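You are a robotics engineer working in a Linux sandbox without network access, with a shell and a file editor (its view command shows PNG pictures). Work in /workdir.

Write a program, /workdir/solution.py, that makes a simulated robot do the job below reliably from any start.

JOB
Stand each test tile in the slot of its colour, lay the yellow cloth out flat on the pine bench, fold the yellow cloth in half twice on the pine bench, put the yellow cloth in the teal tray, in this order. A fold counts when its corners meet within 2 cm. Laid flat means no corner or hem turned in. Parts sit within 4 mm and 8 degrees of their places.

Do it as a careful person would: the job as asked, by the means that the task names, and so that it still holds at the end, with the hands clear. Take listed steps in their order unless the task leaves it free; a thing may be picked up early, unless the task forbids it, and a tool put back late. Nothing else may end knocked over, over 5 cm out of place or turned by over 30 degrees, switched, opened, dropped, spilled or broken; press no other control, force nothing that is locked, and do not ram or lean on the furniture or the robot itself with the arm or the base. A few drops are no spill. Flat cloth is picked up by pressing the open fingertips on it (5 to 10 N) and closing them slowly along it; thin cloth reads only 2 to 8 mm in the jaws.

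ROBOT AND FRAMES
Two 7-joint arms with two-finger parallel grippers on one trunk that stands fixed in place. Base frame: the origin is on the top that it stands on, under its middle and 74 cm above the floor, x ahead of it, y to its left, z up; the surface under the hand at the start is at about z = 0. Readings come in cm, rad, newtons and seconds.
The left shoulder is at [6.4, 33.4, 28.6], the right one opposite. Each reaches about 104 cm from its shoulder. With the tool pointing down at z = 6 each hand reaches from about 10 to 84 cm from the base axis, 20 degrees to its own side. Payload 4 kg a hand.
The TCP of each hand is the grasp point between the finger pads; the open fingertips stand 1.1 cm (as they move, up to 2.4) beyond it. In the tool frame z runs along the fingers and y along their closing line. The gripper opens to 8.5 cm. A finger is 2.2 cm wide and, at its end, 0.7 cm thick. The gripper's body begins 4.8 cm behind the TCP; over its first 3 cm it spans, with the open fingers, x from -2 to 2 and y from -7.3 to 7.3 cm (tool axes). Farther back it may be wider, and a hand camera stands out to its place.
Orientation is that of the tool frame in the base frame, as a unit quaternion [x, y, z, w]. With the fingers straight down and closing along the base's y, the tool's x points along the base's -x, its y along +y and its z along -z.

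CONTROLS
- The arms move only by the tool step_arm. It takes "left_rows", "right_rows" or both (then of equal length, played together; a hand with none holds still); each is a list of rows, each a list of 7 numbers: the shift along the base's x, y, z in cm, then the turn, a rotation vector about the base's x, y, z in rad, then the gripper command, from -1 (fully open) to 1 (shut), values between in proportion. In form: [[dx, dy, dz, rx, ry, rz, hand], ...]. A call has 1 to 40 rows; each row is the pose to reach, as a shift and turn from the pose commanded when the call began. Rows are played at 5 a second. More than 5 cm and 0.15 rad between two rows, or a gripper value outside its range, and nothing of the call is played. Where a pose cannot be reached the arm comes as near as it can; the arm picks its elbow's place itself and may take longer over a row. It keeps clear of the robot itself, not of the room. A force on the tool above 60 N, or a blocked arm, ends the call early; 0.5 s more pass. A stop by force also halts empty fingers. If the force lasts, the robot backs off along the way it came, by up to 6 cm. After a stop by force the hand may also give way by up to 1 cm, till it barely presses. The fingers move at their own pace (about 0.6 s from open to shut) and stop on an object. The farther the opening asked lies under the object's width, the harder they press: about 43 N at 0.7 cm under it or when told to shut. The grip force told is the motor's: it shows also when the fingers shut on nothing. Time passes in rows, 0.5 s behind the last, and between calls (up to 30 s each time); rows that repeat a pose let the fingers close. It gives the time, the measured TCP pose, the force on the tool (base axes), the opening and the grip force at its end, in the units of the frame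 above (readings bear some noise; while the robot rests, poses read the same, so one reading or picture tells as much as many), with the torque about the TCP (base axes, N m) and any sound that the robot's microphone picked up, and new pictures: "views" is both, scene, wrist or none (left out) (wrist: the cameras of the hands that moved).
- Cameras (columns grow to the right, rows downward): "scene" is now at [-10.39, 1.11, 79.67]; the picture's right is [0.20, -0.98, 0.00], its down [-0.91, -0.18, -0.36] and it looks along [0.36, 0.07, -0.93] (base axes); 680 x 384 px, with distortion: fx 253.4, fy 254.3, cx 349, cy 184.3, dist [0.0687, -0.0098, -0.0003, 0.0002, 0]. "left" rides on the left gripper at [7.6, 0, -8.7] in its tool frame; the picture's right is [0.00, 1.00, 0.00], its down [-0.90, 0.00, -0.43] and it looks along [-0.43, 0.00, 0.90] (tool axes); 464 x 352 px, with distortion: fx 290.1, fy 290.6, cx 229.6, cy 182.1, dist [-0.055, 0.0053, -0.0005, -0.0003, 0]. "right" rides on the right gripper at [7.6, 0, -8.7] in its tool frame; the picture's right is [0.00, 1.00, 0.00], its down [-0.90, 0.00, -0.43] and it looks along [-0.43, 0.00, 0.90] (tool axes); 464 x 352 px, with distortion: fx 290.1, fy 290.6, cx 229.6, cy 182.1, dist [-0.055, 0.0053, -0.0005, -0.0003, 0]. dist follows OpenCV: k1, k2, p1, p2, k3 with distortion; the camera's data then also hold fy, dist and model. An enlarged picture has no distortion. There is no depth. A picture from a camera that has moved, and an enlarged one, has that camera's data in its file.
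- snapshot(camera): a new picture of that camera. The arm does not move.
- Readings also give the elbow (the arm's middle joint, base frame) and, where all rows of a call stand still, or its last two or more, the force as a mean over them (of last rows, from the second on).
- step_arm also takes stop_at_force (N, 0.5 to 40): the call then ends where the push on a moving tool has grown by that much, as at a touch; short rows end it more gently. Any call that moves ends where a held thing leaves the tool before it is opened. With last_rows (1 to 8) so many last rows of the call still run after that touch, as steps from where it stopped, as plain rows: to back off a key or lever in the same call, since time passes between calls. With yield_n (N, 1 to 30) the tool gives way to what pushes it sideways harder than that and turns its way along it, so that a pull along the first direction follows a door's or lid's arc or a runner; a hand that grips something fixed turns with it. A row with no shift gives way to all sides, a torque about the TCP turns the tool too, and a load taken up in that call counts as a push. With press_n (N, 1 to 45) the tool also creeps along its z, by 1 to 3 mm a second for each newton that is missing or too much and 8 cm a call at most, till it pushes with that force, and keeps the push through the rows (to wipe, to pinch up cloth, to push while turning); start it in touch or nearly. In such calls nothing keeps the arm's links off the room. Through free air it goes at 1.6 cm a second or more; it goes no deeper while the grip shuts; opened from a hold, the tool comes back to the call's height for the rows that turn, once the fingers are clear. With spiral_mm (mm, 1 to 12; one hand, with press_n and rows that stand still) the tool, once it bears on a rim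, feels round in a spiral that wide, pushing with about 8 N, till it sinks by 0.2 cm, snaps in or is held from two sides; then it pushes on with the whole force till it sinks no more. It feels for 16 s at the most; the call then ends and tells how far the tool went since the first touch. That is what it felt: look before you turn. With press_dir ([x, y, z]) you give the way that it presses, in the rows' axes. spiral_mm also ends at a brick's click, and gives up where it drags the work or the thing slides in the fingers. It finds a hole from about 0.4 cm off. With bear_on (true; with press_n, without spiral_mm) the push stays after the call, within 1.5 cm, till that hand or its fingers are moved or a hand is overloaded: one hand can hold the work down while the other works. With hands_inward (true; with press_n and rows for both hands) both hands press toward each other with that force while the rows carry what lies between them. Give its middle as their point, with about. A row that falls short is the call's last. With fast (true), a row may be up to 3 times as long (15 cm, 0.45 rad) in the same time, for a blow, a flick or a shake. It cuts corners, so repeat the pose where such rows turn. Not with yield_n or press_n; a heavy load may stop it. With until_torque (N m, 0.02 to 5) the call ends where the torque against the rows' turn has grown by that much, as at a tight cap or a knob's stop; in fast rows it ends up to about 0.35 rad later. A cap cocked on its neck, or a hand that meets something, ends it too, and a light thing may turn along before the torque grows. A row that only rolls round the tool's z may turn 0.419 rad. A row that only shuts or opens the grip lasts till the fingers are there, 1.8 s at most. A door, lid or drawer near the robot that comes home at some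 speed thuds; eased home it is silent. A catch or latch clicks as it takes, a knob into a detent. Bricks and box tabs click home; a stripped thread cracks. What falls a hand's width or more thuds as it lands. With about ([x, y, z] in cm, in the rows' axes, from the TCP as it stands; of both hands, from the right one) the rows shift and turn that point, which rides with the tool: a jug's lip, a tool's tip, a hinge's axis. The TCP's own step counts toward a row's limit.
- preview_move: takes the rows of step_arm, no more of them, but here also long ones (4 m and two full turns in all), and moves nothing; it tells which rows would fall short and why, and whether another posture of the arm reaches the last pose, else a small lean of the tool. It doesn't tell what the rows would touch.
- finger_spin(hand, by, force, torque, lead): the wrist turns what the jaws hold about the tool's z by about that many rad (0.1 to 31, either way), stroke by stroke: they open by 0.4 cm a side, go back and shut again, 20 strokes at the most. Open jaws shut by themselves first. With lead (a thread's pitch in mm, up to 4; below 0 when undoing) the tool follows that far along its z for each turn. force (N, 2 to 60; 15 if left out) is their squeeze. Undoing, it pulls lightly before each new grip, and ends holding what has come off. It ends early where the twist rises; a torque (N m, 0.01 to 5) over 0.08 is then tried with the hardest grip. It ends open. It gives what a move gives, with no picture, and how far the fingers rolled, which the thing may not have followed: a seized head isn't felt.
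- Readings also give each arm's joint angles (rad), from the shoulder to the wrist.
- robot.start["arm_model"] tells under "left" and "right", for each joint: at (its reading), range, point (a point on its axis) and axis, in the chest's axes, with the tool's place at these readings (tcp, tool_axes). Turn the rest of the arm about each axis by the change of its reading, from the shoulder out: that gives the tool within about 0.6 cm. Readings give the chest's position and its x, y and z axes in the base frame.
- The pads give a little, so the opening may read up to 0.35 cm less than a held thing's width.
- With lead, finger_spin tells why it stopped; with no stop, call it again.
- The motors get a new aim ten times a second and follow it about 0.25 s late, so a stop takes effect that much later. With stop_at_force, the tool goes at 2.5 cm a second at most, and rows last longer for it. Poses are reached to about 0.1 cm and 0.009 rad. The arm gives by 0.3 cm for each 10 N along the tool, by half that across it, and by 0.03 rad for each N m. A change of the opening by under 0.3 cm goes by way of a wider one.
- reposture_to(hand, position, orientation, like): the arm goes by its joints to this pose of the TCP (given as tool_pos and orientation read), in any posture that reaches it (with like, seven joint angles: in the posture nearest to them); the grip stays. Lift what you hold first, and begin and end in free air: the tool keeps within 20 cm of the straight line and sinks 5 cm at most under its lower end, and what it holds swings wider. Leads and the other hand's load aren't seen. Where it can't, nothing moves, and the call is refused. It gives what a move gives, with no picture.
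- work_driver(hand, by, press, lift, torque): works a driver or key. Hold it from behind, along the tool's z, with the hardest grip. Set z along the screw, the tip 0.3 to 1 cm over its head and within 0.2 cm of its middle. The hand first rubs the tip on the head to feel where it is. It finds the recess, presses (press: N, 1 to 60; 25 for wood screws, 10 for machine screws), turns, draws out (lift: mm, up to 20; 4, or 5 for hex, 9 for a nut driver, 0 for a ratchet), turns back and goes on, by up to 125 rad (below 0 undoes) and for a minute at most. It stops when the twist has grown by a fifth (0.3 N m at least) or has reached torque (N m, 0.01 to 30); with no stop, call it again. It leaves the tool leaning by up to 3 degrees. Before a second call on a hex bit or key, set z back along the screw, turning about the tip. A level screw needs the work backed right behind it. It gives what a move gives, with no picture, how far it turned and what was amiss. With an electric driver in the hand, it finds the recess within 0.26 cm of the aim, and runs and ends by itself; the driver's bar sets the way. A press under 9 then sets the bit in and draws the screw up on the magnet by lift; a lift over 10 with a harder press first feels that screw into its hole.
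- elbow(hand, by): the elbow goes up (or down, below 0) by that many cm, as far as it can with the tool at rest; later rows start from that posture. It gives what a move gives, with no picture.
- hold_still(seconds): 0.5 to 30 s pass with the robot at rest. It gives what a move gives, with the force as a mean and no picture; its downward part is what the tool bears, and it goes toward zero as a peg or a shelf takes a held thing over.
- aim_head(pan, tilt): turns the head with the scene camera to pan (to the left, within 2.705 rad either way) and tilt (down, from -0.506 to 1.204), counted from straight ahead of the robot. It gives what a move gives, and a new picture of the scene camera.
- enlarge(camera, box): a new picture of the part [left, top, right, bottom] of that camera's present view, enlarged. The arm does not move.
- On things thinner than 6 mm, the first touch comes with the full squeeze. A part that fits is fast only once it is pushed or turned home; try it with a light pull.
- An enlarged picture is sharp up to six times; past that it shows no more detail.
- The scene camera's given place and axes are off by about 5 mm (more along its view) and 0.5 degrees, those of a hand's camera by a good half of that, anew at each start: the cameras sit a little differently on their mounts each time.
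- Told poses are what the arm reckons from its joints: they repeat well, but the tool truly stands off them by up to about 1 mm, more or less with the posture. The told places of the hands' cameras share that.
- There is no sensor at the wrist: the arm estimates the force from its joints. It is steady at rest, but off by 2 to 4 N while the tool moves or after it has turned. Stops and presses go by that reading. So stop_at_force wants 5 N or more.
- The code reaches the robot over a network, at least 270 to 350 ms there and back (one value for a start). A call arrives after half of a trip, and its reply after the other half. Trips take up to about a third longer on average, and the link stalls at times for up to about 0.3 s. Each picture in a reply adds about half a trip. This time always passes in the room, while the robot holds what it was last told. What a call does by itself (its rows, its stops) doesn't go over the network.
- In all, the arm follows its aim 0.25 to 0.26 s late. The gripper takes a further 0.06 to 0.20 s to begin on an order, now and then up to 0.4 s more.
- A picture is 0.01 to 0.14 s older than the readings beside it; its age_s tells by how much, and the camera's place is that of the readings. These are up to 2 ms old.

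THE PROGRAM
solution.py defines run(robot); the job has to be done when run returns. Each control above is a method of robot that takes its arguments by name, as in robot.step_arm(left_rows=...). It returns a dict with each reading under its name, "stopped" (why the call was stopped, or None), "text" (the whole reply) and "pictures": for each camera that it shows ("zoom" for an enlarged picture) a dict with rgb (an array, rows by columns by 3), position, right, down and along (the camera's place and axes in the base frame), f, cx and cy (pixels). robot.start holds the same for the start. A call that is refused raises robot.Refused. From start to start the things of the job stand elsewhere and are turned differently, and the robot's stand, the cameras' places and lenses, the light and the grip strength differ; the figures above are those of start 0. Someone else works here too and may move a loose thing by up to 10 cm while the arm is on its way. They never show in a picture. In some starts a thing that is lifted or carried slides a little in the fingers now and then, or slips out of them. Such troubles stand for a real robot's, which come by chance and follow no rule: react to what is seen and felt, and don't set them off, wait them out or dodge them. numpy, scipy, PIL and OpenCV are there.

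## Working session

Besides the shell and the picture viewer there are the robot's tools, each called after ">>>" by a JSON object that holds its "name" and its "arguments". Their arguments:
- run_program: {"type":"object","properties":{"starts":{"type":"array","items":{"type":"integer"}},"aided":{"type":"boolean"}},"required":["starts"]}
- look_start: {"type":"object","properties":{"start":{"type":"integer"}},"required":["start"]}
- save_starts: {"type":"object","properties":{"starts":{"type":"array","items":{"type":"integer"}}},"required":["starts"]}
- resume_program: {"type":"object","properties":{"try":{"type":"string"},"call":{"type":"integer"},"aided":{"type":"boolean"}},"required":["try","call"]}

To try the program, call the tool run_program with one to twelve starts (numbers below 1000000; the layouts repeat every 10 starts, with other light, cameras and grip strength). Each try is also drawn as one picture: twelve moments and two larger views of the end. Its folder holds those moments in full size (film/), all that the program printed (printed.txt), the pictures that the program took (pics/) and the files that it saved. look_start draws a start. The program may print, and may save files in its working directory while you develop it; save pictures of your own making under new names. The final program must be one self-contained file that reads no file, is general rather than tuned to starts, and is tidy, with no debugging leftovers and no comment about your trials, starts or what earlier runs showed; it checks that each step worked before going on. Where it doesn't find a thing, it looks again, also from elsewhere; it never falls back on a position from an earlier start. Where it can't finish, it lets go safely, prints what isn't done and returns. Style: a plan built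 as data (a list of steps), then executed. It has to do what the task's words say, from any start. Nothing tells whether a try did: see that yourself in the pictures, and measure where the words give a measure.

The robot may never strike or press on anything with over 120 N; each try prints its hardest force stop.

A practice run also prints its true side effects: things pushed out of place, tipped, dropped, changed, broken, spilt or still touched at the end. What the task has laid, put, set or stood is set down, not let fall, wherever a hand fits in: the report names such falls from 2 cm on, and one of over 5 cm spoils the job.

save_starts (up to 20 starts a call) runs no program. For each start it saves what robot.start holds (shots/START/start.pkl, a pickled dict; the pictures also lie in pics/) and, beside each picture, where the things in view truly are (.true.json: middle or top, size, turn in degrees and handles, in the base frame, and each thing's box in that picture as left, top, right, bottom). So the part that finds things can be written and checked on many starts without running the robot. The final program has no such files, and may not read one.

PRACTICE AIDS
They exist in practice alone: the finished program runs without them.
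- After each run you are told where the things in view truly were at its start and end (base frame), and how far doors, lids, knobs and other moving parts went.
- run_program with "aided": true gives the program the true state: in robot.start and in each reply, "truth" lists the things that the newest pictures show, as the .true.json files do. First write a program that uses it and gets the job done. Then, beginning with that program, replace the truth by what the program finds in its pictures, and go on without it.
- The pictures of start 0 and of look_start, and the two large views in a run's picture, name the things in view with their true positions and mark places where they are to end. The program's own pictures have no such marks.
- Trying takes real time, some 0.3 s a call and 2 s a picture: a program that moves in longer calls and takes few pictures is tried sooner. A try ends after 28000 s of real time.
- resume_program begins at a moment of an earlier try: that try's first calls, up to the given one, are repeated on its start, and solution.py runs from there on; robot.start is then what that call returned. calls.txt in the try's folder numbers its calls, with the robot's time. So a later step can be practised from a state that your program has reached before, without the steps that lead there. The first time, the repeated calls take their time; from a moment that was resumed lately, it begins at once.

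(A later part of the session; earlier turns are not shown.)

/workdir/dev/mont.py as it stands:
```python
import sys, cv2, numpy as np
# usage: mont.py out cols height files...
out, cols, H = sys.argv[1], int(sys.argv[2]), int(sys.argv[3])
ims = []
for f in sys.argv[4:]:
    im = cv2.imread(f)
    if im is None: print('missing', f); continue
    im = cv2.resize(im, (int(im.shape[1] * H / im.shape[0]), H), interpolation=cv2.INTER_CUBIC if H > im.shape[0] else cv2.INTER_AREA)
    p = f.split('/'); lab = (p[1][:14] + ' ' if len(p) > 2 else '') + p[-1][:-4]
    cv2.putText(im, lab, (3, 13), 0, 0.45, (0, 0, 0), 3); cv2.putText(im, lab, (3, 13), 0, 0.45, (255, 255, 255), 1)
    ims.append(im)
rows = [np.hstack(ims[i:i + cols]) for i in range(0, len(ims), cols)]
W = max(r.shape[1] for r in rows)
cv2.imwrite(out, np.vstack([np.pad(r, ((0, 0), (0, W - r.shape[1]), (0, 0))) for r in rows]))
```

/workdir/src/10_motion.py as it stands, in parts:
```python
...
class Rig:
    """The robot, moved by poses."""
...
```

```bash
cd /workdir; cat dev/build.sh dev/hooks.py dev/x1.py dev/xlib.py dev/x2.py dev/ed.py dev/mock.py dev/rounds.py dev/f2.py
```

```text
#!/bin/bash
# dev/build.sh extra...   (no args: the final program)
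cd /workdir
if [ $# = 0 ]; then cat src/*.py > solution.py; else cat src/*.py dev/ids_gen.py dev/draw.py dev/hooks.py "$@" > solution.py; fi
python3 -m py_compile solution.py && python3 -m pyflakes solution.py 2>/dev/null | head
# ---- dev hooks
import json as _json, traceback as _tb, time as _time
_LOG = open('log.txt', 'w')
def log(*a):
    print(*a, file=_LOG, flush=True)
_TRUTH = {}
def true_corners():
    t = _TRUTH.get('yellow cloth'); return np.array(t['own_corners']) if t else None
def cloth_text():
    t = _TRUTH.get('yellow cloth')
    if not t: return ''
    c = np.array(t['own_corners']); d = lambda i, j: np.linalg.norm(c[i] - c[j])
    return 'open %.2f sides %s diag %.1f %.1f z %s' % (t['lies_open'], [round(float(d(i, (i + 1) % 4)), 1) for i in range(4)], d(0, 2), d(1, 3), c[:, 2].tolist())
_call = Rig.call
def _logged(self, control, **k):
    r = _call(self, control, **k); self.n = getattr(self, 'n', 0) + 1
    if control == 'preview_move':
        log('   > preview', self.n, r['text'][:330].replace('\n', ' | ')); return r
    for t in r.get('truth') or []:
        old = _TRUTH.get(t['name']); _TRUTH[t['name']] = t
        if old and 'centre' in t and t['name'] != 'yellow cloth' and (length(np.subtract(t['centre'], old['centre'])) > 0.15 or t.get('tilt') != old.get('tilt')):
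            log('      moved', t['name'], old['centre'], '->', t['centre'], t.get('yaw'), t.get('tilt'))
    who = [f.name for f in _tb.extract_stack() if f.name not in ('_logged', 'play', 'move', 'travel', 'wrapper', '<module>', '<lambda>')][-2:]
    c = true_corners()
    log('#%d %.1f' % (self.n, self.state['t']), '/'.join(who), *['%s%s g%.2f F%.0f' % (h[0], (self.measured(h)[:6].round(2)).tolist(), self.gap(h), self.state[h + '_wrist_force'][2]) for h in HANDS if h + '_rows' in k],
        c.tolist() if c is not None and who[-1] in ('pinch', 'carry', 'release', 'stow', 'look', 'tug') else '', 'STOP ' + r['stopped'][:200] if r.get('stopped') else '')
    for h in HANDS:
        q, e = self.state[h + '_joint angles'], np.array(self.state[h + '_elbow'])
        off = length(e - arm_points(h, self.aim[h])[0][9])
        if h + '_rows' in k and (abs(q[0]) > 2.3 or abs(q[2]) > 2.3 or abs(q[4]) > 2.3 or e[0] < 0 or r.get('stopped')): log('      POST', h, np.round(q, 1).tolist(), e.round().tolist())
    if 'short' in (r.get('text') or '') or 'spiral_mm' in k: log('      TEXT', [l for l in r['text'].split('\n') if 'short' in l], [np.round(self.state[h + '_elbow']).tolist() for h in HANDS])
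    return r
Rig.call = _logged
_find = Job.find
def _found(self, thing, yaws=None):
    p = _find(self, thing, yaws); r = p.rectangle()
    if thing == 'cloth':
        self.k = getattr(self, 'k', 0) + 1
        cv2.imwrite('c%02d.png' % self.k, draw_patch(p.picture, p, true=true_corners(), half=22))
        log('== cloth', self.k, 't', self.rig.state['t'], r[0].round(1), r[2].round(1), 'misfit', np.round(misfit(p), 1), cloth_text())
    else: log('== tray', r[0].round(2), round(np.degrees(heading(r[1])), 1), r[2].round(1), _TRUTH.get('teal tray', {}).get('centre'), _TRUTH.get('teal tray', {}).get('yaw'))
    return p
Job.find = _found
def _spy(name, show):
    f = globals()[name]
    def wrapper(*a, **k):
        t0 = _time.process_time(); r = f(*a, **k); log('   >', name, show(r, *a), '(%.1fs)' % (_time.process_time() - t0)); return r
    globals()[name] = wrapper
_spy('tile_in', lambda t, p, c, *a: (c, t and (t.middle.round(2).tolist(), round(float(np.degrees(t.angle % PI)), 1), t.top), [_TRUTH.get(c + ' test tile', {}).get(k) for k in ('centre', 'yaw', 'tilt')]))
_spy('rest_in', lambda r, *a: (r and (r[0].middle.round(2).tolist(), round(float(np.degrees(r[0].angle)), 1), len(r[1])), [_TRUTH.get('curing rest', {}).get(k) for k in ('centre', 'yaw')]))
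_spy('camera_error', lambda r, *a: r if r is None else r.round(4).tolist())
_spy('rest_unmoved', lambda r, *a: r)
_un = Patch.unmoved
def _unm(self, p, slack):
    r = _un(self, p, slack)
    if not r: log('   > MOVED?', self.colour)
    return r
Patch.unmoved = _unm
_ph = plan_hold
def plan_hold(job, cloth, doubtful):
    t0 = _time.process_time(); h = _ph(job, cloth, doubtful)
    log('   > hold', h and ('way', h.way, 'taut', bool(h.taut), 'span %.0f turn %.1f' % (h.span, h.turn), 'along', [round(abs(across(toward(p[3])) @ h.line), 1) for p in h.grips.values()]), '(%.1fs)' % (_time.process_time() - t0)); return h
def spread_text():
    c = true_corners(); d = cdist(c, c).max()
    return 'spread %.1f %s' % (d, np.c_[c[:, :2] - c[:, :2].mean(0), c[:, 2]].round(1).tolist())
def run(robot):
    global FOLD2_GAP, FOLD2_FORCE, FOLD2_BIAS, STOW_DEPTH, STOW_FORCE
    n = start_id(robot) % 12
    FOLD2_GAP, FOLD2_FORCE, FOLD2_BIAS = [(5, 14, 0), (5, 14, 0.4), (4.5, 20, 0)][n % 3]
    STOW_DEPTH, STOW_FORCE = [(0.9, 8), (0.9, 5)][n % 2]
    log('variant', n, FOLD2_GAP, FOLD2_FORCE, FOLD2_BIAS, STOW_DEPTH, STOW_FORCE)
    job = Job(robot)
    try:
        find_rest(job)
        for colour in TILE_COLOURS if n in TILE_STARTS else (): place_tile(job, colour)
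    except Exception as e:
        log(_tb.format_exc()); print('tiles:', repr(e)); job.let_go(['right'])
    try:
        clear_tray(job); make_room(job); log('place', job.place)
        try: spread_cloth(job)
        except Trouble:
            if job.find('cloth').area < 0.88 * SIDE ** 2: raise
        log('RES flat', job.k, job.rig.state['t'], cloth_text())
        globals()['has_shape'] = lambda *a: True
        fold(job, first_crease, WHOLE, STRIP); log('RES fold1', cloth_text())
        fold(job, second_crease, STRIP, PACKET); log('RES fold2', FOLD2_GAP, FOLD2_FORCE, FOLD2_BIAS, spread_text())
        return_tray(job)
        try: stow(job)
        finally: log('RES stow', STOW_DEPTH, STOW_FORCE, spread_text())
    except Exception as e:
        log(_tb.format_exc()); log('RES cloth:', repr(e))
MAXTRY, TILE_STARTS = 16, ()
MAXTRY, LENGTHWISE, TUG_ORDER, STOW = 11, 1.5, 1, 0
def quick_job(robot, y):
    job = Job.__new__(Job); job.rig = Rig(robot); job.rest = job.tiles_at = job.tray_home = None
    job.place = np.array([WORK_X, y]); job.last_seen = {'cloth': job.place.copy(), 'tray': None}
    return job
def defects():
    c = true_corners()[:, :2]
    s = [length(c[i] - c[(i + 1) % 4]) for i in range(4)]
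    return [round(float(SIDE * 2 ** .5 - length(c[i] - c[(i + 2) % 4])), 1) for i in range(2)], np.round(SIDE - np.array(s), 1).tolist(), true_corners()[:, 2].tolist(), _TRUTH['yellow cloth']['lies_open']
def up(job, hands, z=HOVER_Z):
    job.rig.move({h: altered(job.rig.aim[h], z=z) for h in hands}, views='wrist')
def rub(job, strokes, force, speed=0.6):
    """strokes: hand -> (start pose, end pose)"""
    rig = job.rig
    rig.travel({h: altered(a, z=5) for h, (a, b) in strokes.items()})
    rig.move({h: altered(a, z=0.6 - tip_shortfall(a[6]) + length(a[4:6])) for h, (a, b) in strokes.items()}, step=2.5)
    n = int(max(max(length(b[:2] - a[:2]), abs(b[6] - a[6])) for a, b in strokes.values()) / speed) + 3
    shares = np.r_[np.zeros(5), np.linspace(0, 1, n), 1]
    rig.play({h: [altered(a + s * (b - a), z=rig.aim[h][2]) for s in shares] for h, (a, b) in strokes.items()}, press_n=force, press_dir=[0, 0, -1])
    up(job, list(strokes))
def bear(job, hand, p, force):
    rig = job.rig
    rig.travel({hand: altered(p, z=5)}); rig.move({hand: altered(p, z=0.6 + length(p[4:6]))}, step=2.5)
    rig.play({hand: [rig.aim[hand]] * 6}, press_n=force, press_dir=[0, 0, -1], bear_on=True)
_SHOTS = []
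def shot(job, name, hands=HANDS):
    row = []
    for h in hands:
        im = job.rig.call('snapshot', camera=h)['pictures'][h]['rgb'][110:330, 100:364].copy()
        cv2.putText(im, h[0] + ' ' + name, (3, 14), 0, 0.5, (255, 255, 255), 1); row.append(im)
    _SHOTS.append(np.vstack(row)); n = 6
    rows = [np.hstack((_SHOTS[i:i + n] + [_SHOTS[0] * 0] * n)[:n]) for i in range(0, len(_SHOTS), n)]
    cv2.imwrite('shots.png', np.vstack(rows)[..., ::-1]); log('SHOT', name, true_corners().tolist())
def hem_grips(job, cloth, side, a=1.65, b=2.85, gap=4.0):
    middle, axis, sizes = cloth.rectangle(); grips = {}
    for s, hand in zip((1, -1), HANDS):
        xy = middle + side * axis * (sizes[0] / 2 - a) + s * across(axis) * (sizes[1] / 2 - b)
        grips[hand] = min(grip_options(hand, xy, across(axis), gap), key=lambda o: o[0] + 0.5 * abs(o[1][3] - PI))[1]
    hold = Hold(job, cloth, grips, True); hold.way = side; hold.hang = SIDE
    return hold
def local(grips):
    P = np.array([grips[h][:2] for h in HANDS]); side = unit(P[0] - P[1]); c = true_corners()
    return np.c_[(c[:, :2] - P[1]) @ -across(side), (c[:, :2] - P[1]) @ side, c[:, 2]].round(1).tolist()
def open_pressed(job, gap, force=12):
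    rig = job.rig
    rig.move({h: altered(rig.aim[h], z=0.5 + length(rig.aim[h][4:6])) for h in HANDS}, step=1.5, despite_loss=True)
    rig.play({h: [altered(rig.aim[h], gap=gap * s) for s in np.r_[np.zeros(5), np.linspace(0, 1, 8)[1:]]] for h in HANDS}, press_n=force)
    up(job, HANDS)
def run(robot):
    global FOLD2_GAP
    job = quick_job(robot, -12); rig = job.rig; job.tray_home = np.array([45.5, -18])
    for gap, force, steps in ((5, 14, 5), (5, 7, 10), (6.5, 22, 12), (4, 22, 8)):
        FOLD2_GAP = gap
        cloth = job.find('cloth'); grips = second_crease(job, cloth)[0]
        job.hover(grips, cloth, 1.0); print(gap, force, steps, local(grips))
        low = {hand: altered(p, z=p[2] + 0.5 - tip_shortfall(p[6]) + length(p[4:6])) for hand, p in grips.items()}
        rig.move(low, step=2.5)
        shares = np.r_[np.ones(5), np.linspace(1, 0, steps + 1)]; cut = 5 + int(steps * 0.62)
        rig.play({hand: [altered(p, gap=p[6] * share) for share in shares[:cut + 1]] for hand, p in low.items()}, press_n=force, bear_on=True); shot(job, 'part', ['right'])
        rig.play({hand: [altered(p, gap=gap * share) for share in np.r_[[shares[cut]] * 3, shares[cut + 1:], 0]] for hand, p in rig.aim.items()}, press_n=force); shot(job, 'shut', ['right'])
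        print('  shut', [rig.gap(h) for h in HANDS], local(grips))
        rig.move({hand: [altered(rig.aim[hand], z=rig.aim[hand][2] + rise, gap=0) for rise in (0.05, 0.1, 0.15, 0.8, 2.2, 4)] for hand in grips}); shot(job, 'up', ['right'])
        print('  up  ', [rig.gap(h) for h in HANDS], local(grips))
        open_pressed(job, gap + 2)
def sub(path, old, new):
    s=open(path).read(); assert s.count(old)==1, (path, old[:50], s.count(old)); open(path,'w').write(s.replace(old,new))
def between(path, start, end, new):
    s=open(path).read(); i=s.index(start); j=s.index(end,i) if end else len(s); open(path,'w').write(s[:i]+new+s[j:])
"""crude kinematic stand-in for the robot: catches typos, row limits, reach"""
import sys, os, pickle, json, numpy as np, cv2, inspect
from scipy.spatial.transform import Rotation as R
os.makedirs('/workdir/tmp/mock', exist_ok=True); os.chdir('/workdir/tmp/mock')
S = {}; exec(compile(open('/workdir/solution.py').read(), 'solution.py', 'exec'), S)
class Robot:
    class Refused(Exception): pass
    def __init__(s, n):
        s.start = pickle.load(open(f'/workdir/shots/{n}/start.pkl', 'rb')); s.t = 0
        T = {}
        for c in ('scene', 'right'): T.update({t['name']: t for t in json.load(open(f'/workdir/shots/{n}/pics/000_{c}.true.json'))['things']})
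        s.p = {h: np.array(s.start[h + '_tool_pos'], float) for h in S['HANDS']}; s.R = {h: R.from_quat(s.start[h + '_orientation']) for h in s.p}; s.g = {h: 8.5 for h in s.p}
        s.rest = S['Rest'](T['curing rest']['centre'][:2], np.radians(T['curing rest']['yaw'] - 90), ('blue', 'cream', 'red', 'green'))
        ax = S['toward'](s.rest.angle); s.tiles = {c: S['Tile'](s.rest.middle - 13.3 * S['across'](ax) + ax * 5.6 * (i - 1.5), s.rest.angle + np.pi / 2, 6.9) for i, c in enumerate(['cream', 'green', 'blue', 'red'])}
        s.dy = T['yellow cloth']['centre'][1] + 14; s.tray = np.array([46.8, -17.4 + s.dy]); s.held = None
        s.cloth = np.array([[36, -14], [28, -8], [17, -6], [13, -9], [15, -17], [20, -20], [31, -19]]) + [0, s.dy]; s.stage = 0; s.worst = 0
    def pic(s, h):
        p = dict(s.start['pictures'][h]); 
        if h == 'scene': return p
        p['position'] = s.p[h] + s.R[h].apply([7.6, 0, -8.7]); p['right'], p['down'], p['along'] = s.R[h].apply([[0, 1, 0], [-0.9032, 0, -0.4292], [-0.4292, 0, 0.9032]])
        v, u = np.indices((352, 464)); xy = S['on_plane'](p, np.dstack([u, v]), 0.2); im = np.zeros((352, 464, 3), np.uint8); im[:] = (130, 90, 55)
        def flat(poly, z, col):
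            xy = S['on_plane'](p, np.dstack([u, v]), z); m = np.zeros((2000, 2000), np.uint8); cv2.fillPoly(m, [np.int32((np.array(poly) + [20, 120]) * 10)], 1)
            i = np.clip(np.int32((xy + [20, 120]) * 10), 0, 1999); im[m[i[..., 1], i[..., 0]] > 0] = col
        sq = np.array([(1, 1), (1, -1), (-1, -1), (-1, 1)])
        flat(np.array([40, 19 + s.dy]) + sq * [10, 13], 1, (55, 65, 85)); flat(s.tray + sq * 9.5, 2.5, (70, 110, 105)); flat(s.cloth, 0.2, (170, 135, 45))
        C = dict(green=(70, 110, 55), red=(140, 50, 45), cream=(200, 180, 150), blue=(65, 100, 135)); ax = S['toward'](s.rest.angle)
        for c in C:
            for side in (1, -1):
                q = s.rest.mark(c, side) + (sq * [1.15, 0.62]) @ np.array([ax, S['across'](ax)]); cv2.fillPoly(im, [np.int32(S['project'](p, np.c_[q, [3.7] * 4]) * 16)], C[c], shift=4)
        for c, t in s.tiles.items():
            if s.held != c: cv2.fillPoly(im, [np.int32(t.silhouette(p) * 16)], C[c], shift=4)
        p['rgb'] = im; return p
    def reply(s, cams):
        r = dict(t=round(s.t, 1), stopped=None, text='', pictures={c: s.pic(c) for c in cams})
        for h in s.p: r.update({h + '_tool_pos': s.p[h].tolist(), h + '_orientation': s.R[h].as_quat().tolist(), h + '_finger_gap': max(s.g[h], 1.55 if s.held in s.tiles and h == 'right' else 0.25), h + '_wrist_force': [0, 0, 0], h + '_elbow': [0, 0, 0]})
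        return r
    def preview_move(s, **k): assert len({len(v) for v in k.values()}) == 1; return dict(stopped=None, text='every row is in reach', pictures={})
    def snapshot(s, camera): return s.reply([camera])
    def step_arm(s, left_rows=None, right_rows=None, views='none', **k):
        rows = {h: np.array(r) for h, r in (('left', left_rows), ('right', right_rows)) if r is not None}; json.dumps([left_rows, right_rows, k])
        assert len({len(r) for r in rows.values()}) == 1
        stack = [f.function for f in inspect.stack()]
        for h, r in rows.items():
            assert 1 <= len(r) <= 40
            z = np.vstack([np.zeros(7), r]); step = np.linalg.norm(np.diff(z[:, :3], axis=0), axis=1).max(); turn = (R.from_rotvec(z[1:, 3:6]) * R.from_rotvec(z[:-1, 3:6]).inv()).magnitude().max()
            assert step <= 5 and turn <= 0.15, (step, turn)
            for row in r:
                q = s.p[h] + row[:3]; w = q - (R.from_rotvec(row[3:6]) * s.R[h]).apply([0, 0, 31]) - S['SHOULDER'][h]; d = np.linalg.norm(w)
                if not 25.5 < d < 72: print('REACH', h, round(d, 1), q.round(0), stack[2:6]); break
            s.p[h] = s.p[h] + r[-1, :3]; s.R[h] = R.from_rotvec(r[-1, 3:6]) * s.R[h]; g = (1 - r[-1, 6]) * 4.25
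            if h == 'right':
                tip = s.p[h] + s.R[h].apply([0, 0, 2.4])
                if g < 0.1 and s.held is None:
                    s.held = next((c for c, t in s.tiles.items() if np.linalg.norm(t.middle - tip[:2]) < 1), 'tray' if 'slide_tray' in stack else None); s.at = tip
                elif g > 2 and s.held:
                    if s.held == 'tray':
                        if np.linalg.norm(s.cloth.mean(0) - s.tray) < 5: s.cloth = s.cloth + (tip - s.at)[:2]
                        s.tray = s.tray + (tip - s.at)[:2]
                    else: s.tiles[s.held].middle = tip[:2]; s.tiles[s.held].top = round(tip[2] + 2.8, 1)
                    s.held = None
            s.g[h] = g
        if 'clear_tray' in stack and 'release' in stack: s.cloth = np.array([[30, -14], [28, -8], [17, -6], [13, -9], [15, -17], [20, -20], [29, -19]]) + [0, s.dy]
        elif 'release' in stack:
            c = np.array([40.5, -13 + s.dy]); sq = np.array([(1, 1), (1, -1), (-1, -1), (-1, 1)]); s.stage += 1
            s.cloth = {1: c + np.array([[-15, 0], [-5, 8], [8, 11], [14, -9], [-3, -7]]), 2: c + np.array([[-13.8, 13.8], [-13.8, -13.8], [13, -13.8], [13, 5], [5, 13]]), 3: c + sq * 13.8, 4: c + (sq * [6.9, 13.8]) @ np.array([[.643, .766], [-.766, .643]]), 5: [26, c[1] + 5] + sq * 6.9}.get(s.stage, s.tray + sq * 6.9)
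        s.t += 0.2 * len(r) + 0.9
        return s.reply([c for c in rows] if views != 'none' else [])
r = Robot(int(sys.argv[1])); S['run'](r); print('done', r.t, r.tray)
import re,sys,numpy as np
for f in sys.argv[1:]:
  print('##',f,[l.strip() for l in open(f+'/log.txt') if l.startswith('variant')])
  out=[];corners=None;seen=False
  for l in open(f+'/log.txt'):
    m=re.search(r'(\[\[.*\]\])',l)
    if l.startswith('== cloth'):
        m=re.search(r'cloth (\d+) t (\S+).*misfit (\[.*?\])(?: open (\S+))?',l)
        if out: print(' ',' '.join(out),'=> c%s %s %s'%(m.group(1),m.group(4),m.group(3)))
        out=[];seen=False
    elif '> hold' in l:
        h=re.search(r"'way', (\S+), 'taut', (\w+), 'span (\d+) turn (\S+)'.*?\((\d\.\d)\).*?\((\d\.\d)\)",l)
        out.append('H(w%s %s s%s t%s a%s/%s)'%(h.group(1),h.group(2)[0],h.group(3),h.group(4),h.group(5),h.group(6)) if h else 'H-')
    elif '> preview' in l and 'short' in l: out.append('x')
    elif 'MOVED' in l: out.append('MOVED')
    elif l.startswith('#'):
        w=l.split()[2].split('/')[-1]
        hs=re.findall(r'([lr])\[(.*?)\] g(\S+) F(\S+)',l)
        if w=='look' and m: corners=np.array(eval(m.group(1)))
        if w=='tug' and 'tug' not in out: out.append('tug')
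        if w=='pinch' and not seen:
            seen=True
            for h,p,g,F in hs:
                p=np.array(eval(p)); d=np.linalg.norm(corners[:,:2]-p[:2],axis=1) if corners is not None else np.zeros(4); o=np.argsort(d)
                out.append('%s@'%h+'/'.join('c%d:%.0f'%(i,d[i]) for i in o[:2] if d[i]<6 or i==o[0]))
        elif w in('pinch','carry'):
            s=','.join(g[1:] if g[0]=='0' else g for h,p,g,F in hs)
            if len(hs)==2 and w=='carry' and 'STOP' in l and 'force' in l: s+='~%.0f'%np.linalg.norm(np.subtract(eval(hs[0][1])[:2],eval(hs[1][1])[:2]))
            elif 'STOP' in l: s+='!'+('lost' if 'left the tool' in l else 'F' if 'force' in l else 'blk')
            if w=='pinch' and out and out[-1].startswith('p'): out.pop()
            if not(out and out[-1]==w[0]+s): out.append(w[0]+s)
        elif 'STOP' in l and w!='lower_tile': out.append('STOP:'+w)
import re,sys,numpy as np
for f in sys.argv[1:]:
    L=open(f+'/log.txt').read().split('\n')
    a=[i for i,l in enumerate(L) if l.startswith('RES fold1')]; b=[i for i,l in enumerate(L) if l.startswith('RES fold2')]
    for i,j in zip(a,b):
        print('##',f[5:],L[j][4:40]); c0=None
        for l in L[i:j]:
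            m=re.search(r'(\[\[.*\]\])',l); hs=re.findall(r'([lr])\[(.*?)\] g(\S+) F(\S+)',l)
            if not(m and l.startswith('#')): continue
            c=np.array(eval(m.group(1))); w=l.split()[2].split('/')[-1]
            if w=='look': continue
            P=np.array([eval(h[1]) for h in hs]); side=P[0,:2]-P[1,:2]; side/=np.linalg.norm(side); ax=np.array([side[1],-side[0]])
            loc=np.c_[(c[:,:2]-P[1,:2])@ax,(c[:,:2]-P[1,:2])@side,c[:,2]].round(1)
            print('  ',w[:5],'/'.join(h[2] for h in hs),'z%.1f'%P[1,2],'F'+'/'.join(h[3] for h in hs),str(loc.tolist()).replace(' ',''),'STOP' if 'STOP' in l else '')
```

```bash
cd /workdir; python3 -c "
import pickle,numpy as np
for n in (0,1,2,3):
    s=pickle.load(open(f'shots/{n}/start.pkl','rb'))
    print(n,[ (s[h+'_tool_pos'],s[h+'_joint angles'],s[h+'_elbow']) for h in ('left','right')])
s=pickle.load(open('shots/0/start.pkl','rb'))
for h in ('left','right'):
    m=s['arm_model'][h]; print(h,{k:v for k,v in m.items() if k!='joints'}); 
    for j in m['joints']: print(j)
"; ls runs | tail -15; ls runs/030_start1 | head -50; head -5 runs/030_start1/calls.txt; grep -n "POST" -B1 runs/030_start1/log.txt | cut -c1-150 | head -60
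```

```text
0 [([45.86, -3.0, 36.31], [0.778, 0.56, 0.101, 0.915, -0.054, 1.67, 2.443], [22.32, 17.6, 64.2]), ([16.9, -66.27, 31.54], [-0.906, 0.103, 0.396, 1.73, -0.042, 1.314, -1.829], [8.4, -37.0, 70.4])]
1 [([45.18, -8.49, 30.42], [0.887, 0.654, 0.169, 0.939, -0.103, 1.555, 2.391], [22.7, 13.39, 61.9]), ([6.42, -80.19, 26.03], [-1.45, 0.424, 0.169, 1.471, -0.073, 1.251, -1.511], [7.5, -50.4, 66.91])]
2 [([45.88, -2.77, 36.26], [0.836, 0.559, 0.229, 0.925, -0.12, 1.67, 2.487], [21.41, 16.8, 64.19]), ([16.64, -66.27, 31.54], [-1.086, 0.103, 0.201, 1.724, -0.019, 1.316, -1.852], [7.6, -37.22, 70.41])]
3 [([45.66, -5.3, 36.33], [0.915, 0.611, 0.351, 0.845, -0.201, 1.712, 2.491], [21.3, 14.11, 62.9]), ([20.81, -78.16, 26.52], [-1.025, 0.436, 0.356, 1.454, -0.154, 1.278, -1.749], [14.88, -48.69, 66.61])]
left {'at': [0.77894, 0.56043, 0.10158, 0.91385, -0.05428, 1.66976, 2.44416], 'range': [[-3.05433, 3.05433], [-2.19911, 2.19911], [-3.05433, 3.05433], [0.03491, 2.53073], [-3.05433, 3.05433], [-2.04204, 2.04204], [-3.05433, 3.05433]], 'point': [[6.0, 33.0, -12.83], [6.38, 33.38, 0.0], [14.78, 25.98, 17.82], [22.34, 17.63, 35.61], [37.82, 3.81, 37.63], [45.88, -2.98, 38.67], [45.87, -2.99, 21.92]], 'axis': [[0.0, 0.0, -1.0], [0.7025, 0.7116, 0.0], [0.3783, -0.3735, 0.847], [0.6378, 0.7683, 0.0539], [0.7623, -0.6397, 0.0985], [0.6428, 0.766, -0.0001], [-0.0003, 0.0001, -1.0]], 'slides': [False, False, False, False, False, False, False], 'tcp': [45.86, -2.99, 7.72], 'tool_axes': [[-1.0, 0.0007, 0.0003], [0.0007, 1.0, 0.0001], [-0.0003, 0.0001, -1.0]]}
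028_start4
029_start4
030_start0
030_start1
030_start10
030_start11
030_start2
030_start3
030_start4
030_start5
030_start6
030_start7
030_start8
030_start9
031_start2
c01.png
c02.png
c03.png
c04.png
c05.png
c06.png
c07.png
c08.png
c09.png
c10.png
c11.png
c12.png
calls.txt
film
film.png
log.txt
pics
printed.txt
solution.py
1 3.2 s step_arm
2 9.2 s step_arm
3 11.1 s step_arm
4 15.9 s step_arm
5 20.6 s step_arm
54-#16 59.7 find/look l[43.04, 12.1, 22.0, 1.2, -0.0, 0.0] g4.03 F1 r[29.71, -22.38, 41.18, 2.36, -0.21, 0.21] g8.53 F0 [[25.7, -26.7, 3.7], [27.5, -4
55:      POST right [-0.8, -0.5, -0.9, 1.6, -0.1, 1.6, -0.9] [-8.0, -20.0, 66.0]
--
59-#17 63.3 find/look l[43.02, 12.01, 21.97, 1.2, 0.01, -0.01] g4.07 F1 r[40.04, -30.65, 41.12, 3.14, -0.31, -0.0] g8.53 F-0 [[25.7, -26.7, 3.7], [27.
60:      POST right [-0.5, -0.2, -0.5, 1.6, -0.1, 1.4, 0.1] [-1.0, -29.0, 70.0]
--
90-#30 101.0 lay_by_hold/carry l[17.96, -19.08, 32.07, 0.83, 0.45, 0.0] g0.11 F2 r[18.06, -38.0, 32.03, 2.52, 0.44, -0.01] g0.36 F-0 [[18.3, -19.2, 33
91:      POST left [1.1, 0.7, 0.1, 0.8, -0.4, 1.8, 1.2] [18.0, 9.0, 61.0]
92:      POST right [-1.0, -0.1, -0.8, 1.9, 0.1, 1.7, -0.3] [3.0, -30.0, 70.0]
--
116-#47 148.2 find/look l[42.97, 12.01, 21.98, 3.17, -0.0, 0.0] g4.03 F3 r[29.82, -24.44, 41.11, 2.36, -0.21, 0.21] g8.53 F-1 [[19.0, -17.6, 0.4], [43
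117:      POST right [-1.3, -0.7, -0.7, 1.6, -0.4, 1.7, -0.3] [-3.0, -6.0, 60.0]
--
162-#80 237.6 find/look l[42.98, 12.05, 21.9, 3.12, 0.0, -0.0] g4.03 F4 r[29.67, -24.29, 41.1, 2.36, -0.21, 0.21] g8.53 F-0 [[26.0, -40.4, 0.4], [25.9
163:      POST right [-1.3, -0.8, -0.7, 1.7, -0.5, 1.8, -0.2] [-1.0, -4.0, 58.0]
--
167-#82 241.7 spread_cloth/hover l[37.59, -16.99, 8.14, 3.13, -0.0, -0.0] g4.03 F4 r[37.4, -38.02, 8.21, 3.05, 0.0, -0.0] g4.00 F-0  
168:      POST right [-2.6, -0.6, -2.0, 2.2, -0.7, 0.8, 0.9] [25.0, -19.0, 64.0]
169-#83 244.0 spread_cloth/pinch l[37.55, -17.0, 0.39, 3.12, -0.0, 0.0] g4.03 F3 r[37.5, -38.0, 0.32, 3.04, -0.0, -0.0] g4.00 F-0 [[26.0, -40.4, 0.4],
170:      POST right [-2.8, -0.7, -2.3, 2.3, -1.0, 0.6, 1.2] [32.0, -21.0, 60.0]
171-#84 247.6 spread_cloth/pinch l[37.58, -19.08, 0.12, 3.12, -0.0, 0.01] g0.22 F7 r[37.53, -36.24, 0.12, 3.05, -0.01, 0.01] g0.40 F11 [[27.8, -40.4, 
172:      POST right [-2.7, -0.7, -2.3, 2.3, -1.1, 0.6, 1.1] [31.0, -20.0, 60.0]
173-#85 249.4 spread_cloth/pinch l[37.5, -18.98, 2.04, 3.12, -0.0, 0.0] g0.22 F4 r[37.42, -36.05, 1.99, 3.05, -0.01, 0.0] g0.25 F0 [[28.1, -40.3, 0.4]
174:      POST right [-2.7, -0.7, -2.2, 2.3, -1.0, 0.6, 1.1] [29.0, -19.0, 61.0]
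--
176-#87 257.0 lay_by_hold/carry l[50.48, -20.08, 2.41, 3.13, 0.01, 0.0] g0.22 F4 r[50.47, -37.12, 2.44, 3.06, 0.01, -0.0] g0.25 F-1 [[27.5, -42.9, 0.7
177:      POST right [-2.7, -0.9, -2.2, 1.8, -0.9, 0.9, 0.8] [35.0, -18.0, 55.0]
178-#88 258.5 lay_by_hold/set_down l[51.45, -20.09, 0.47, 3.13, 0.01, 0.0] g0.22 F4 r[51.46, -37.08, 0.44, 3.06, 0.01, -0.0] g0.25 F1  
179:      POST right [-2.7, -0.9, -2.3, 1.8, -0.9, 0.9, 0.8] [36.0, -19.0, 54.0]
180-#89 260.9 lay_by_hold/set_down l[51.55, -17.36, 4.51, 3.13, 0.0, 0.0] g5.51 F4 r[51.22, -39.73, 4.44, 3.06, 0.01, -0.0] g5.47 F-1  
181:      POST right [-2.8, -0.9, -2.2, 1.8, -0.8, 1.0, 0.8] [35.0, -20.0, 56.0]
--
186-#91 268.5 tug/hover l[51.5, -17.39, 8.18, 3.14, 0.0, -0.0] g0.00 F4 r[50.97, -38.99, 8.18, 3.14, 0.0, -0.0] g0.00 F-1  
187:      POST right [-2.7, -0.8, -2.2, 1.8, -0.7, 1.0, 0.8] [33.0, -20.0, 58.0]
188-#92 270.6 spread_cloth/tug l[51.66, -17.45, 0.6, 3.14, 0.0, -0.0] g0.00 F4 r[51.02, -39.03, 0.56, 3.15, 0.0, -0.0] g0.00 F-0 [[28.0, -42.9, 0.8], 
189:      POST right [-2.8, -0.9, -2.3, 1.8, -0.9, 0.9, 0.9] [36.0, -21.0, 55.0]
190-#93 274.1 spread_cloth/tug l[54.88, -16.31, 0.09, 3.14, -0.01, 0.0] g0.00 F7 r[55.38, -41.5, 0.12, 3.14, -0.0, -0.0] g0.00 F8 [[30.5, -43.2, 0.8],
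191:      POST right [-2.9, -1.0, -2.3, 1.6, -0.9, 1.0, 0.9] [39.0, -22.0, 52.0]
192-#94 275.5 spread_cloth/tug l[54.89, -16.12, 8.0, 3.14, -0.0, 0.0] g0.00 F4 r[55.3, -41.56, 7.82, 3.14, -0.0, 0.01] g0.00 F-2 [[30.5, -43.2, 0.8], 
193:      POST right [-2.8, -0.9, -2.2, 1.6, -0.8, 1.1, 0.8] [36.0, -21.0, 56.0]
--
196-#95 279.7 find/look l[43.0, 12.01, 22.0, 3.14, -0.0, -0.0] g4.03 F4 r[35.62, -24.51, 41.19, 2.36, -0.22, 0.21] g8.53 F-1 [[30.5, -43.2, 0.8], [29.
197:      POST right [-1.3, -0.6, -1.0, 1.6, -0.4, 1.6, -0.5] [-0.0, -10.0, 63.0]
--
213-#102 302.6 find/look l[43.06, 11.94, 21.96, 3.14, -0.0, 0.0] g4.03 F4 r[30.86, -24.5, 41.24, 2.36, -0.21, 0.21] g8.53 F-2 [[22.3, -42.9, 0.2], [21
214:      POST right [-1.3, -0.7, -0.7, 1.6, -0.4, 1.8, -0.3] [-2.0, -5.0, 59.0]
--
216-#103 308.0 fold/hover l[34.9, -16.81, 8.16, 1.6, -0.0, -0.0] g4.43 F3 r[35.47, -41.11, 8.2, 1.6, 0.0, 0.0] g4.46 F-0  
217:      POST right [-2.5, -0.8, -1.7, 2.2, -0.9, 1.0, -0.2] [30.0, -15.0, 58.0]
218-#104 310.1 fold/pinch l[34.93, -16.97, 0.33, 1.6, -0.0, 0.0] g4.43 F3 r[35.6, -41.05, 0.19, 1.6, -0.0, 0.0] g4.46 F-0 [[22.3, -42.9, 0.2], [21.3, 
219:      POST right [-2.7, -0.9, -2.0, 2.3, -1.2, 0.9, 0.0] [36.0, -17.0, 54.0]
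220-#105 323.4 fold/pinch l[34.97, -16.99, 0.15, 1.59, 0.0, 0.01] g0.22 F9 r[35.66, -41.02, 0.13, 1.6, -0.01, 0.01] g0.25 F8 [[24.2, -42.9, 0.2], [23.
221:      POST right [-2.7, -0.9, -1.9, 2.3, -1.2, 0.9, 0.1] [36.0, -16.0, 53.0]
222-#106 325.3 fold/pinch l[34.8, -16.81, 1.87, 1.59, 0.01, 0.0] g0.22 F4 r[35.59, -40.95, 2.07, 1.6, -0.0, 0.01] g0.25 F-0 [[24.1, -42.6, 0.2], [23.2
223:      POST right [-2.6, -0.9, -1.9, 2.3, -1.2, 0.9, -0.0] [34.0, -16.0, 55.0]
224-#107 329.6 lay_by_crease/carry l[27.36, -21.96, 14.96, 2.27, 0.01, -0.0] g0.22 F4 r[43.39, -40.0, 14.99, 2.35, 0.01, -0.0] g0.25 F0 [[43.8, -41.6,
225:      POST right [-2.6, -0.5, -2.0, 1.9, -0.6, 1.1, 0.0] [25.0, -21.0, 64.0]
--
227-#108 334.9 lay_by_crease/carry l[34.83, -13.24, 1.09, 2.44, -0.0, -0.0] g0.22 F3 r[53.24, -28.92, 1.03, 2.44, 0.0, 0.0] g0.25 F-1 [[46.6, -38.7, 0
228:      POST right [-2.6, -0.9, -2.4, 1.7, -0.8, 0.9, -0.1] [34.0, -16.0, 55.0]Traceback (most recent call last):
  File "<string>", line 9, in <module>
    for j in m['joints']: print(j)
             ~^^^^^^^^^^
KeyError: 'joints'
```

```bash
cd /workdir
python3 dev/rounds.py runs/030_start5 runs/030_start6 runs/030_start11 runs/030_start7 runs/030_start0 | cut -c1-170; grep -h "RES" runs/030_start*/log.txt | grep -E "flat|fold1" | cut -c1-150
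```

```text
## runs/030_start5 ['variant 5 4.5 20 0 0.9 5']
  r@c1:5 p.20 c.20 c.17 => c2 0.38 [6.8 5.3]
  H(w1 F s25 t-0.2 a0.7/1.0) l@c3:3 r@c1:6 p.20,.29 c.20,.29 c.20,.29~30 c.20,.29 => c4 0.66 [12.8  9.1]
  H(w-1 T s21 t0.8 a1.0/1.0) l@c3:3 r@c0:3 p.23,.23!blk c.23,.23 => c5 0.83 [3.1 3.9]
  tug STOP:tug => c6 0.93 [2.4 2. ]
  tug => c7 0.97 [1.1 1.2]
  H(w-1 T s21 t0.0 a1.0/1.0) l@c3:3 r@c0:3 p.20,.20 c.20,.20 => c8 0.71 [3.5 3.9]
  H(w-1 T s16 t-0.0 a1.0/1.0) l@c3:0 r@c0:4 p.20,.20 c.20,.20 => c9 0.76 [3.4 4.1]
  H(w-1 T s19 t-1.5 a1.0/1.0) l@c0:3 r@c1:3 p.20,.20 c.20,.20 => c10 0.88 [5.3 4.5]
  tug => c11 0.94 [3.9 3.2]
  tug => c12 0.94 [3.8 3.2]
  H(w1 T s18 t0.1 a1.0/1.0) l@c3:4 r@c2:3 p.23,.17 c.23,.17 => c13 0.79 [7.  5.4]
  tug => c14 0.81 [6.3 5. ]
  tug => c15 0.87 [5.4 4.8]
  H(w-1 T s21 t0.1 a1.0/1.0) l@c0:4 r@c1:3 p.17,.23 c.17,.23 => c16 0.82 [2.8 2.5]
  tug => c17 0.87 [3.5 3.4]
  tug => c18 0.87 [3.3 3.3]
  H(w1 T s18 t-0.1 a1.0/1.0) l@c3:1 r@c2:3 p.12,.23 c.12,.23 => c19 0.82 [3.4 3.6]
## runs/030_start6 ['variant 6 5 14 0 0.9 8']
  r@c1:5 p.17 c.17 => c2 0.30 [5.  4.1]
  H(w-1 F s18 t-0.0 a0.6/1.0) l@c3:4 r@c1:10 p.24,.29 c.24,.29 c.24,.29~21 c.24,.29 => c4 0.38 [9.5 7.7]
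  H(w1 T s11 t0.2 a1.0/0.6) l@c0:2/c2:6 r@c1:5 p.24,.17 c.24,.17 => c5 0.51 [6.2 5.1]
  H(w1 T s20 t1.5 a1.0/1.0) l@c0:6 r@c2:3 p.00,.24 => c6 0.49 [5.2 4.9]
  H(w1 T s20 t-1.4 a1.0/1.0) l@c3:3 r@c1:2/c0:3 p.19,.19 c.19,.19 => c7 0.77 [4.8 4.3]
  H(w-1 T s20 t1.5 a0.9/1.0) l@c3:3 r@c2:3 p.19,.19 c.19,.19 => c8 0.84 [2.4 3.9]
  tug => c9 0.90 [2.2 2.6]
  tug => c10 0.93 [1.7 2.4]
  H(w1 T s20 t-0.1 a1.0/1.0) l@c0:3 r@c1:3 p.19,.17 c.19,.17 => c11 0.81 [2. 2.]
  tug => c12 0.87 [2.4 2.3]
  tug => c13 0.84 [1.5 1.2]
  H(w1 T s22 t1.5 a1.0/1.0) MOVED => c14 0.84 [1.5 1.2]
  H(w1 T s21 t1.5 a1.0/1.0) MOVED => c15 0.84 [1.6 1.3]
  H(w-1 T s20 t1.5 a1.0/1.0) l@c0:4 r@c3:3 p.19,.24 c.19,.24 => c16 0.82 [4.1 3.3]
  tug => c17 0.91 [3.2 3. ]
  tug => c18 0.87 [1.5 1.4]
  H(w1 T s21 t-0.1 a1.0/1.0) l@c1:2 r@c2:3 p.00,.19 => c19 0.82 [3.7 3.7]
## runs/030_start11 ['variant 11 4.5 20 0 0.9 5']
  r@c1:4 p.22 c.22 => c2 0.34 [9.9 7. ]
  x x x x x x x x H- r@c3:3 p.22 c.22 => c4 0.62 [14.4 10.5]
  x x x x H(w1 F s19 t0.5 a1.0/1.0) l@c0:3 r@c3:3 p.00,.29!lost => c5 0.58 [10.6  8.1]
  x H(w1 T s19 t-1.0 a1.0/1.0) l@c1:3 r@c0:3 p.25,.00!lost => c6 0.55 [9.4 6.6]
  x x x x H- r@c1:9 p.25 c.25 => c7 0.45 [4.9 4.1]
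  x x H(w-1 F s21 t0.9 a0.3/1.0) l@c3:4 r@c2:4 p.29,.22 c.29,.22 c.29,.25~20 c.29,.22 => c8 0.56 [13.2 10. ]
  H(w1 F s21 t-0.9 a0.6/1.0) l@c3:6 r@c1:4 p.25,.22 c.25,.22 c.25,.04!lost c.25,.04 c.25,.07 => c9 0.37 [4.1 2.9]
  H(w-1 F s18 t1.4 a0.9/0.9) l@c3:3 r@c2:3 p.25,.25 c.25,.22 c.25,.22~20 c.25,.22 => c10 0.80 [5.8 5.4]
  tug => c11 0.96 [1.6 1.8]
  tug => c12 0.96 [1.6 1.8]
  x x H(w1 T s21 t-0.4 a1.0/1.0) l@c0:3 r@c1:4 p.14,.25 c.14,.25 => c13 0.92 [3.2 2.4]
  tug => c14 0.97 [3.  2.2]
  tug => c15 0.98 [2.4 1.7]
  H(w1 T s22 t1.4 a1.0/1.0) l@c1:3 r@c2:3 p.22,.25 c.22,.25 => c16 0.76 [3.1 3.5]
  H(w-1 T s20 t1.4 a1.0/1.0) l@c0:3 r@c3:1 p.22,.22 c.22,.22 => c17 0.89 [3.8 3.4]
  tug => c18 0.95 [3.5 2.5]
  tug => c19 0.96 [3.6 2.6]
## runs/030_start7 ['variant 7 5 14 0.4 0.9 5']
  r@c1:4 p.24 c.24 => c2 0.31 [3.3 3.1]
  H(w1 F s13 t-0.3 a1.0/0.3) l@c3:3 r@c1:3/c0:6 p.20,.16 c.20,.16 c.20,.16~27 c.20,.16 => c4 0.81 [7.4 6.1]
  tug => c5 0.83 [8.6 6.8]
  tug => c6 0.93 [4.5 3.7]
  H(w-1 T s22 t1.0 a1.0/1.0) l@c3:3 r@c2:3 p.24,.16 c.24,.16 => c7 0.89 [1.9 1.8]
  tug => c8 0.96 [1.1 1.9]
  tug => c9 0.98 [1.1 0.9]
  l@c0:14 r@c1:14 p.24,.24 c.24,.24 => c11 0.51 [1.  1.5]
  l@c1:16 r@c3:13 p.32,.24 c.28,.24 c.36,.24 => c13 0.28 [4.2 3.7]
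  l@c1:12 r@c2:11 p.20,.68 c.20,.64 => c15 0.30 [4.1 3.7]
## runs/030_start0 ['variant 0 5 14 0 0.9 8']
  r@c1:4 p.17 c.17 => c2 0.48 [6.9 5. ]
  H(w-1 F s20 t-0.1 a0.5/1.0) l@c3:3 r@c1:3/c2:4 p.24,.19 c.24,.19 c.24,.19~21 c.24,.19 => c4 0.55 [13.7  9.7]
  H(w1 T s20 t-1.0 a1.0/1.0) l@c3:3 r@c0:3 p.24,.19 c.19,.19 => c5 0.80 [4.6 3.3]
  H(w-1 T s20 t-1.6 a1.0/1.0) l@c1:3 r@c0:4 p.19,.24 c.19,.24 => c6 0.87 [3.7 4.3]
  tug => c7 0.97 [0.9 2.1]
  tug => c8 0.98 [1.5 1.2]
  H(w1 T s22 t-0.0 a1.0/1.0) l@c2:3 r@c3:3 p.00,.24 => c9 0.92 [1.7 1.6]
  H(w-1 T s21 t0.0 a1.0/1.0) l@c1:3 r@c0:3 p.19,.19 c.19,.19 => c10 0.90 [4.  3.3]
  tug => c11 0.98 [1.  0.7]
  l@c1:13 r@c3:13 p.24,.24 c.24,.24 c.24,.19 => c13 0.51 [1.1 0.8]
  l@c3:16 r@c3:12 p.19,.19 c.19,.19 c.24,.19 => c15 0.26 [2.5 1.8]
  MOVED => c17 0.26 [2.6 1.9]
  MOVED => c18 0.26 [2.6 1.8]
  MOVED => c19 0.26 [2.6 1.8]
RES flat 11 255.4 open 0.98 sides [26.9, 26.5, 26.3, 26.9] diag 37.7 37.7 z [0.1, 0.2, 0.1, 1.1]
RES fold1 open 0.51 sides [26.6, 0.2, 26.0, 2.5] diag 26.8 25.9 z [0.9, 0.2, 0.1, 0.1]
RES flat 11 299.3 open 0.98 sides [27.0, 27.3, 26.6, 26.8] diag 38.1 38.1 z [0.2, 1.6, 0.1, 0.1]
    fold(job, first_crease, WHOLE, STRIP); log('RES fold1', cloth_text())
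RES flat 9 199.6 open 0.98 sides [26.7, 26.5, 27.1, 26.8] diag 37.5 38.2 z [0.1, 0.1, 0.1, 0.1]
RES fold1 open 0.51 sides [0.8, 27.0, 1.1, 26.5] diag 26.1 27.3 z [0.1, 0.1, 0.3, 0.6]
RES flat 19 470.4 open 0.96 sides [27.5, 27.1, 25.7, 22.5] diag 39.0 33.3 z [0.1, 0.3, 0.1, 0.1]
    fold(job, first_crease, WHOLE, STRIP); log('RES fold1', cloth_text())
RES flat 7 169.3 open 0.96 sides [26.8, 27.1, 26.9, 26.4] diag 38.0 37.8 z [0.1, 0.7, 0.1, 0.1]
RES fold1 open 0.51 sides [0.6, 27.0, 0.5, 27.0] diag 26.9 27.2 z [0.2, 0.1, 0.1, 0.4]
RES flat 16 330.0 open 0.96 sides [26.0, 27.4, 27.4, 26.9] diag 38.1 38.0 z [0.2, 0.4, 0.1, 0.4]
RES fold1 open 0.50 sides [26.5, 0.5, 27.2, 0.6] diag 26.9 26.8 z [0.5, 0.2, 0.3, 0.1]
RES flat 11 265.1 open 0.99 sides [27.2, 27.4, 26.3, 26.6] diag 37.9 38.1 z [0.2, 0.1, 0.3, 0.1]
    fold(job, first_crease, WHOLE, STRIP); log('RES fold1', cloth_text())
RES cloth: Trouble('the cloth does not come to lie flat')
RES cloth: Trouble('the cloth does not come to lie flat')
RES flat 9 198.7 open 0.98 sides [27.5, 27.6, 26.2, 27.3] diag 38.4 38.4 z [0.1, 0.4, 0.1, 0.1]
RES fold1 open 0.51 sides [27.1, 3.5, 26.6, 0.9] diag 27.1 26.8 z [0.1, 0.1, 0.1, 0.1]
RES flat 13 288.5 open 0.98 sides [27.2, 27.1, 27.6, 26.5] diag 37.8 38.8 z [0.6, 0.7, 0.1, 0.2]
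    fold(job, first_crease, WHOLE, STRIP); log('RES fold1', cloth_text())
RES flat 11 255.2 open 0.97 sides [26.7, 26.9, 26.9, 26.8] diag 38.1 37.8 z [0.1, 0.1, 0.6, 0.4]
RES fold1 open 0.51 sides [27.1, 0.7, 27.0, 1.0] diag 27.3 26.8 z [0.3, 0.8, 1.1, 0.3]
```

```bash
cd /workdir; R=runs/030_start; python3 dev/mont.py tmp/m.png 4 330 ${R}5/c05.png ${R}5/c07.png ${R}5/c08.png ${R}5/c12.png ${R}6/c08.png ${R}6/c10.png ${R}6/c13.png ${R}6/c18.png ${R}11/c12.png ${R}11/c15.png ${R}7/c09.png ${R}0/c08.png; grep -h "== cloth" ${R}5/log.txt | sed -n '5p;7p;8p;12p'; grep -h "== cloth" ${R}6/log.txt | sed -n '8p;10p;13p;18p';  grep -h "== cloth" ${R}11/log.txt | sed -n '12p;15p'
```

```text
== cloth 5 t 136.8 [ 33.2 -12.3] [26.8 26.4] misfit [3.1 3.9] open 0.83 sides [23.1, 26.3, 26.7, 22.0] diag 35.1 34.1 z [0.1, 1.2, 0.1, 0.1]
== cloth 7 t 169.4 [ 43.8 -15.9] [27.8 27.8] misfit [1.1 1.2] open 0.97 sides [26.6, 27.0, 27.4, 26.6] diag 38.1 38.0 z [0.1, 0.7, 0.1, 0.1]
== cloth 8 t 195.8 [ 33.  -11.7] [25.7 25.1] misfit [3.5 3.9] open 0.71 sides [22.9, 25.4, 19.5, 18.8] diag 31.6 29.1 z [0.1, 0.8, 0.1, 0.1]
== cloth 12 t 287.5 [ 39.3 -13.6] [27.5 27.9] misfit [3.8 3.2] open 0.94 sides [25.0, 24.1, 24.4, 24.0] diag 38.8 29.6 z [0.3, 0.1, 0.1, 0.1]
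== cloth 8 t 218.7 [ 33.2 -12.5] [27.3 26. ] misfit [2.4 3.9] open 0.84 sides [24.6, 22.5, 24.7, 25.1] diag 34.6 33.9 z [0.1, 0.1, 0.1, 0.1]
== cloth 10 t 249.7 [ 37. -18.] [27.7 27.3] misfit [1.7 2.4] open 0.93 sides [25.9, 23.8, 26.2, 27.1] diag 37.4 35.3 z [0.1, 0.1, 0.7, 0.1]
== cloth 13 t 313.5 [ 37.  -21.3] [27.5 24.1] misfit [1.5 1.2] open 0.84 sides [23.3, 25.1, 20.6, 26.7] diag 34.2 33.6 z [0.1, 0.2, 0.1, 0.1]
== cloth 18 t 391.5 [ 37.4 -19.1] [25.7 27.3] misfit [1.5 1.4] open 0.87 sides [24.7, 24.0, 20.2, 27.0] diag 33.4 34.4 z [0.1, 0.1, 0.1, 0.1]
== cloth 12 t 325.7 [ 25.2 -26.6] [27.7 27.7] misfit [1.6 1.8] open 0.96 sides [27.1, 27.0, 26.2, 26.0] diag 38.0 37.2 z [0.1, 0.4, 0.4, 0.1]
== cloth 15 t 383.6 [ 35.3 -28.9] [27.7 28. ] misfit [2.4 1.7] open 0.98 sides [27.0, 26.8, 25.8, 24.2] diag 38.9 34.3 z [0.1, 0.1, 0.4, 0.1]
```

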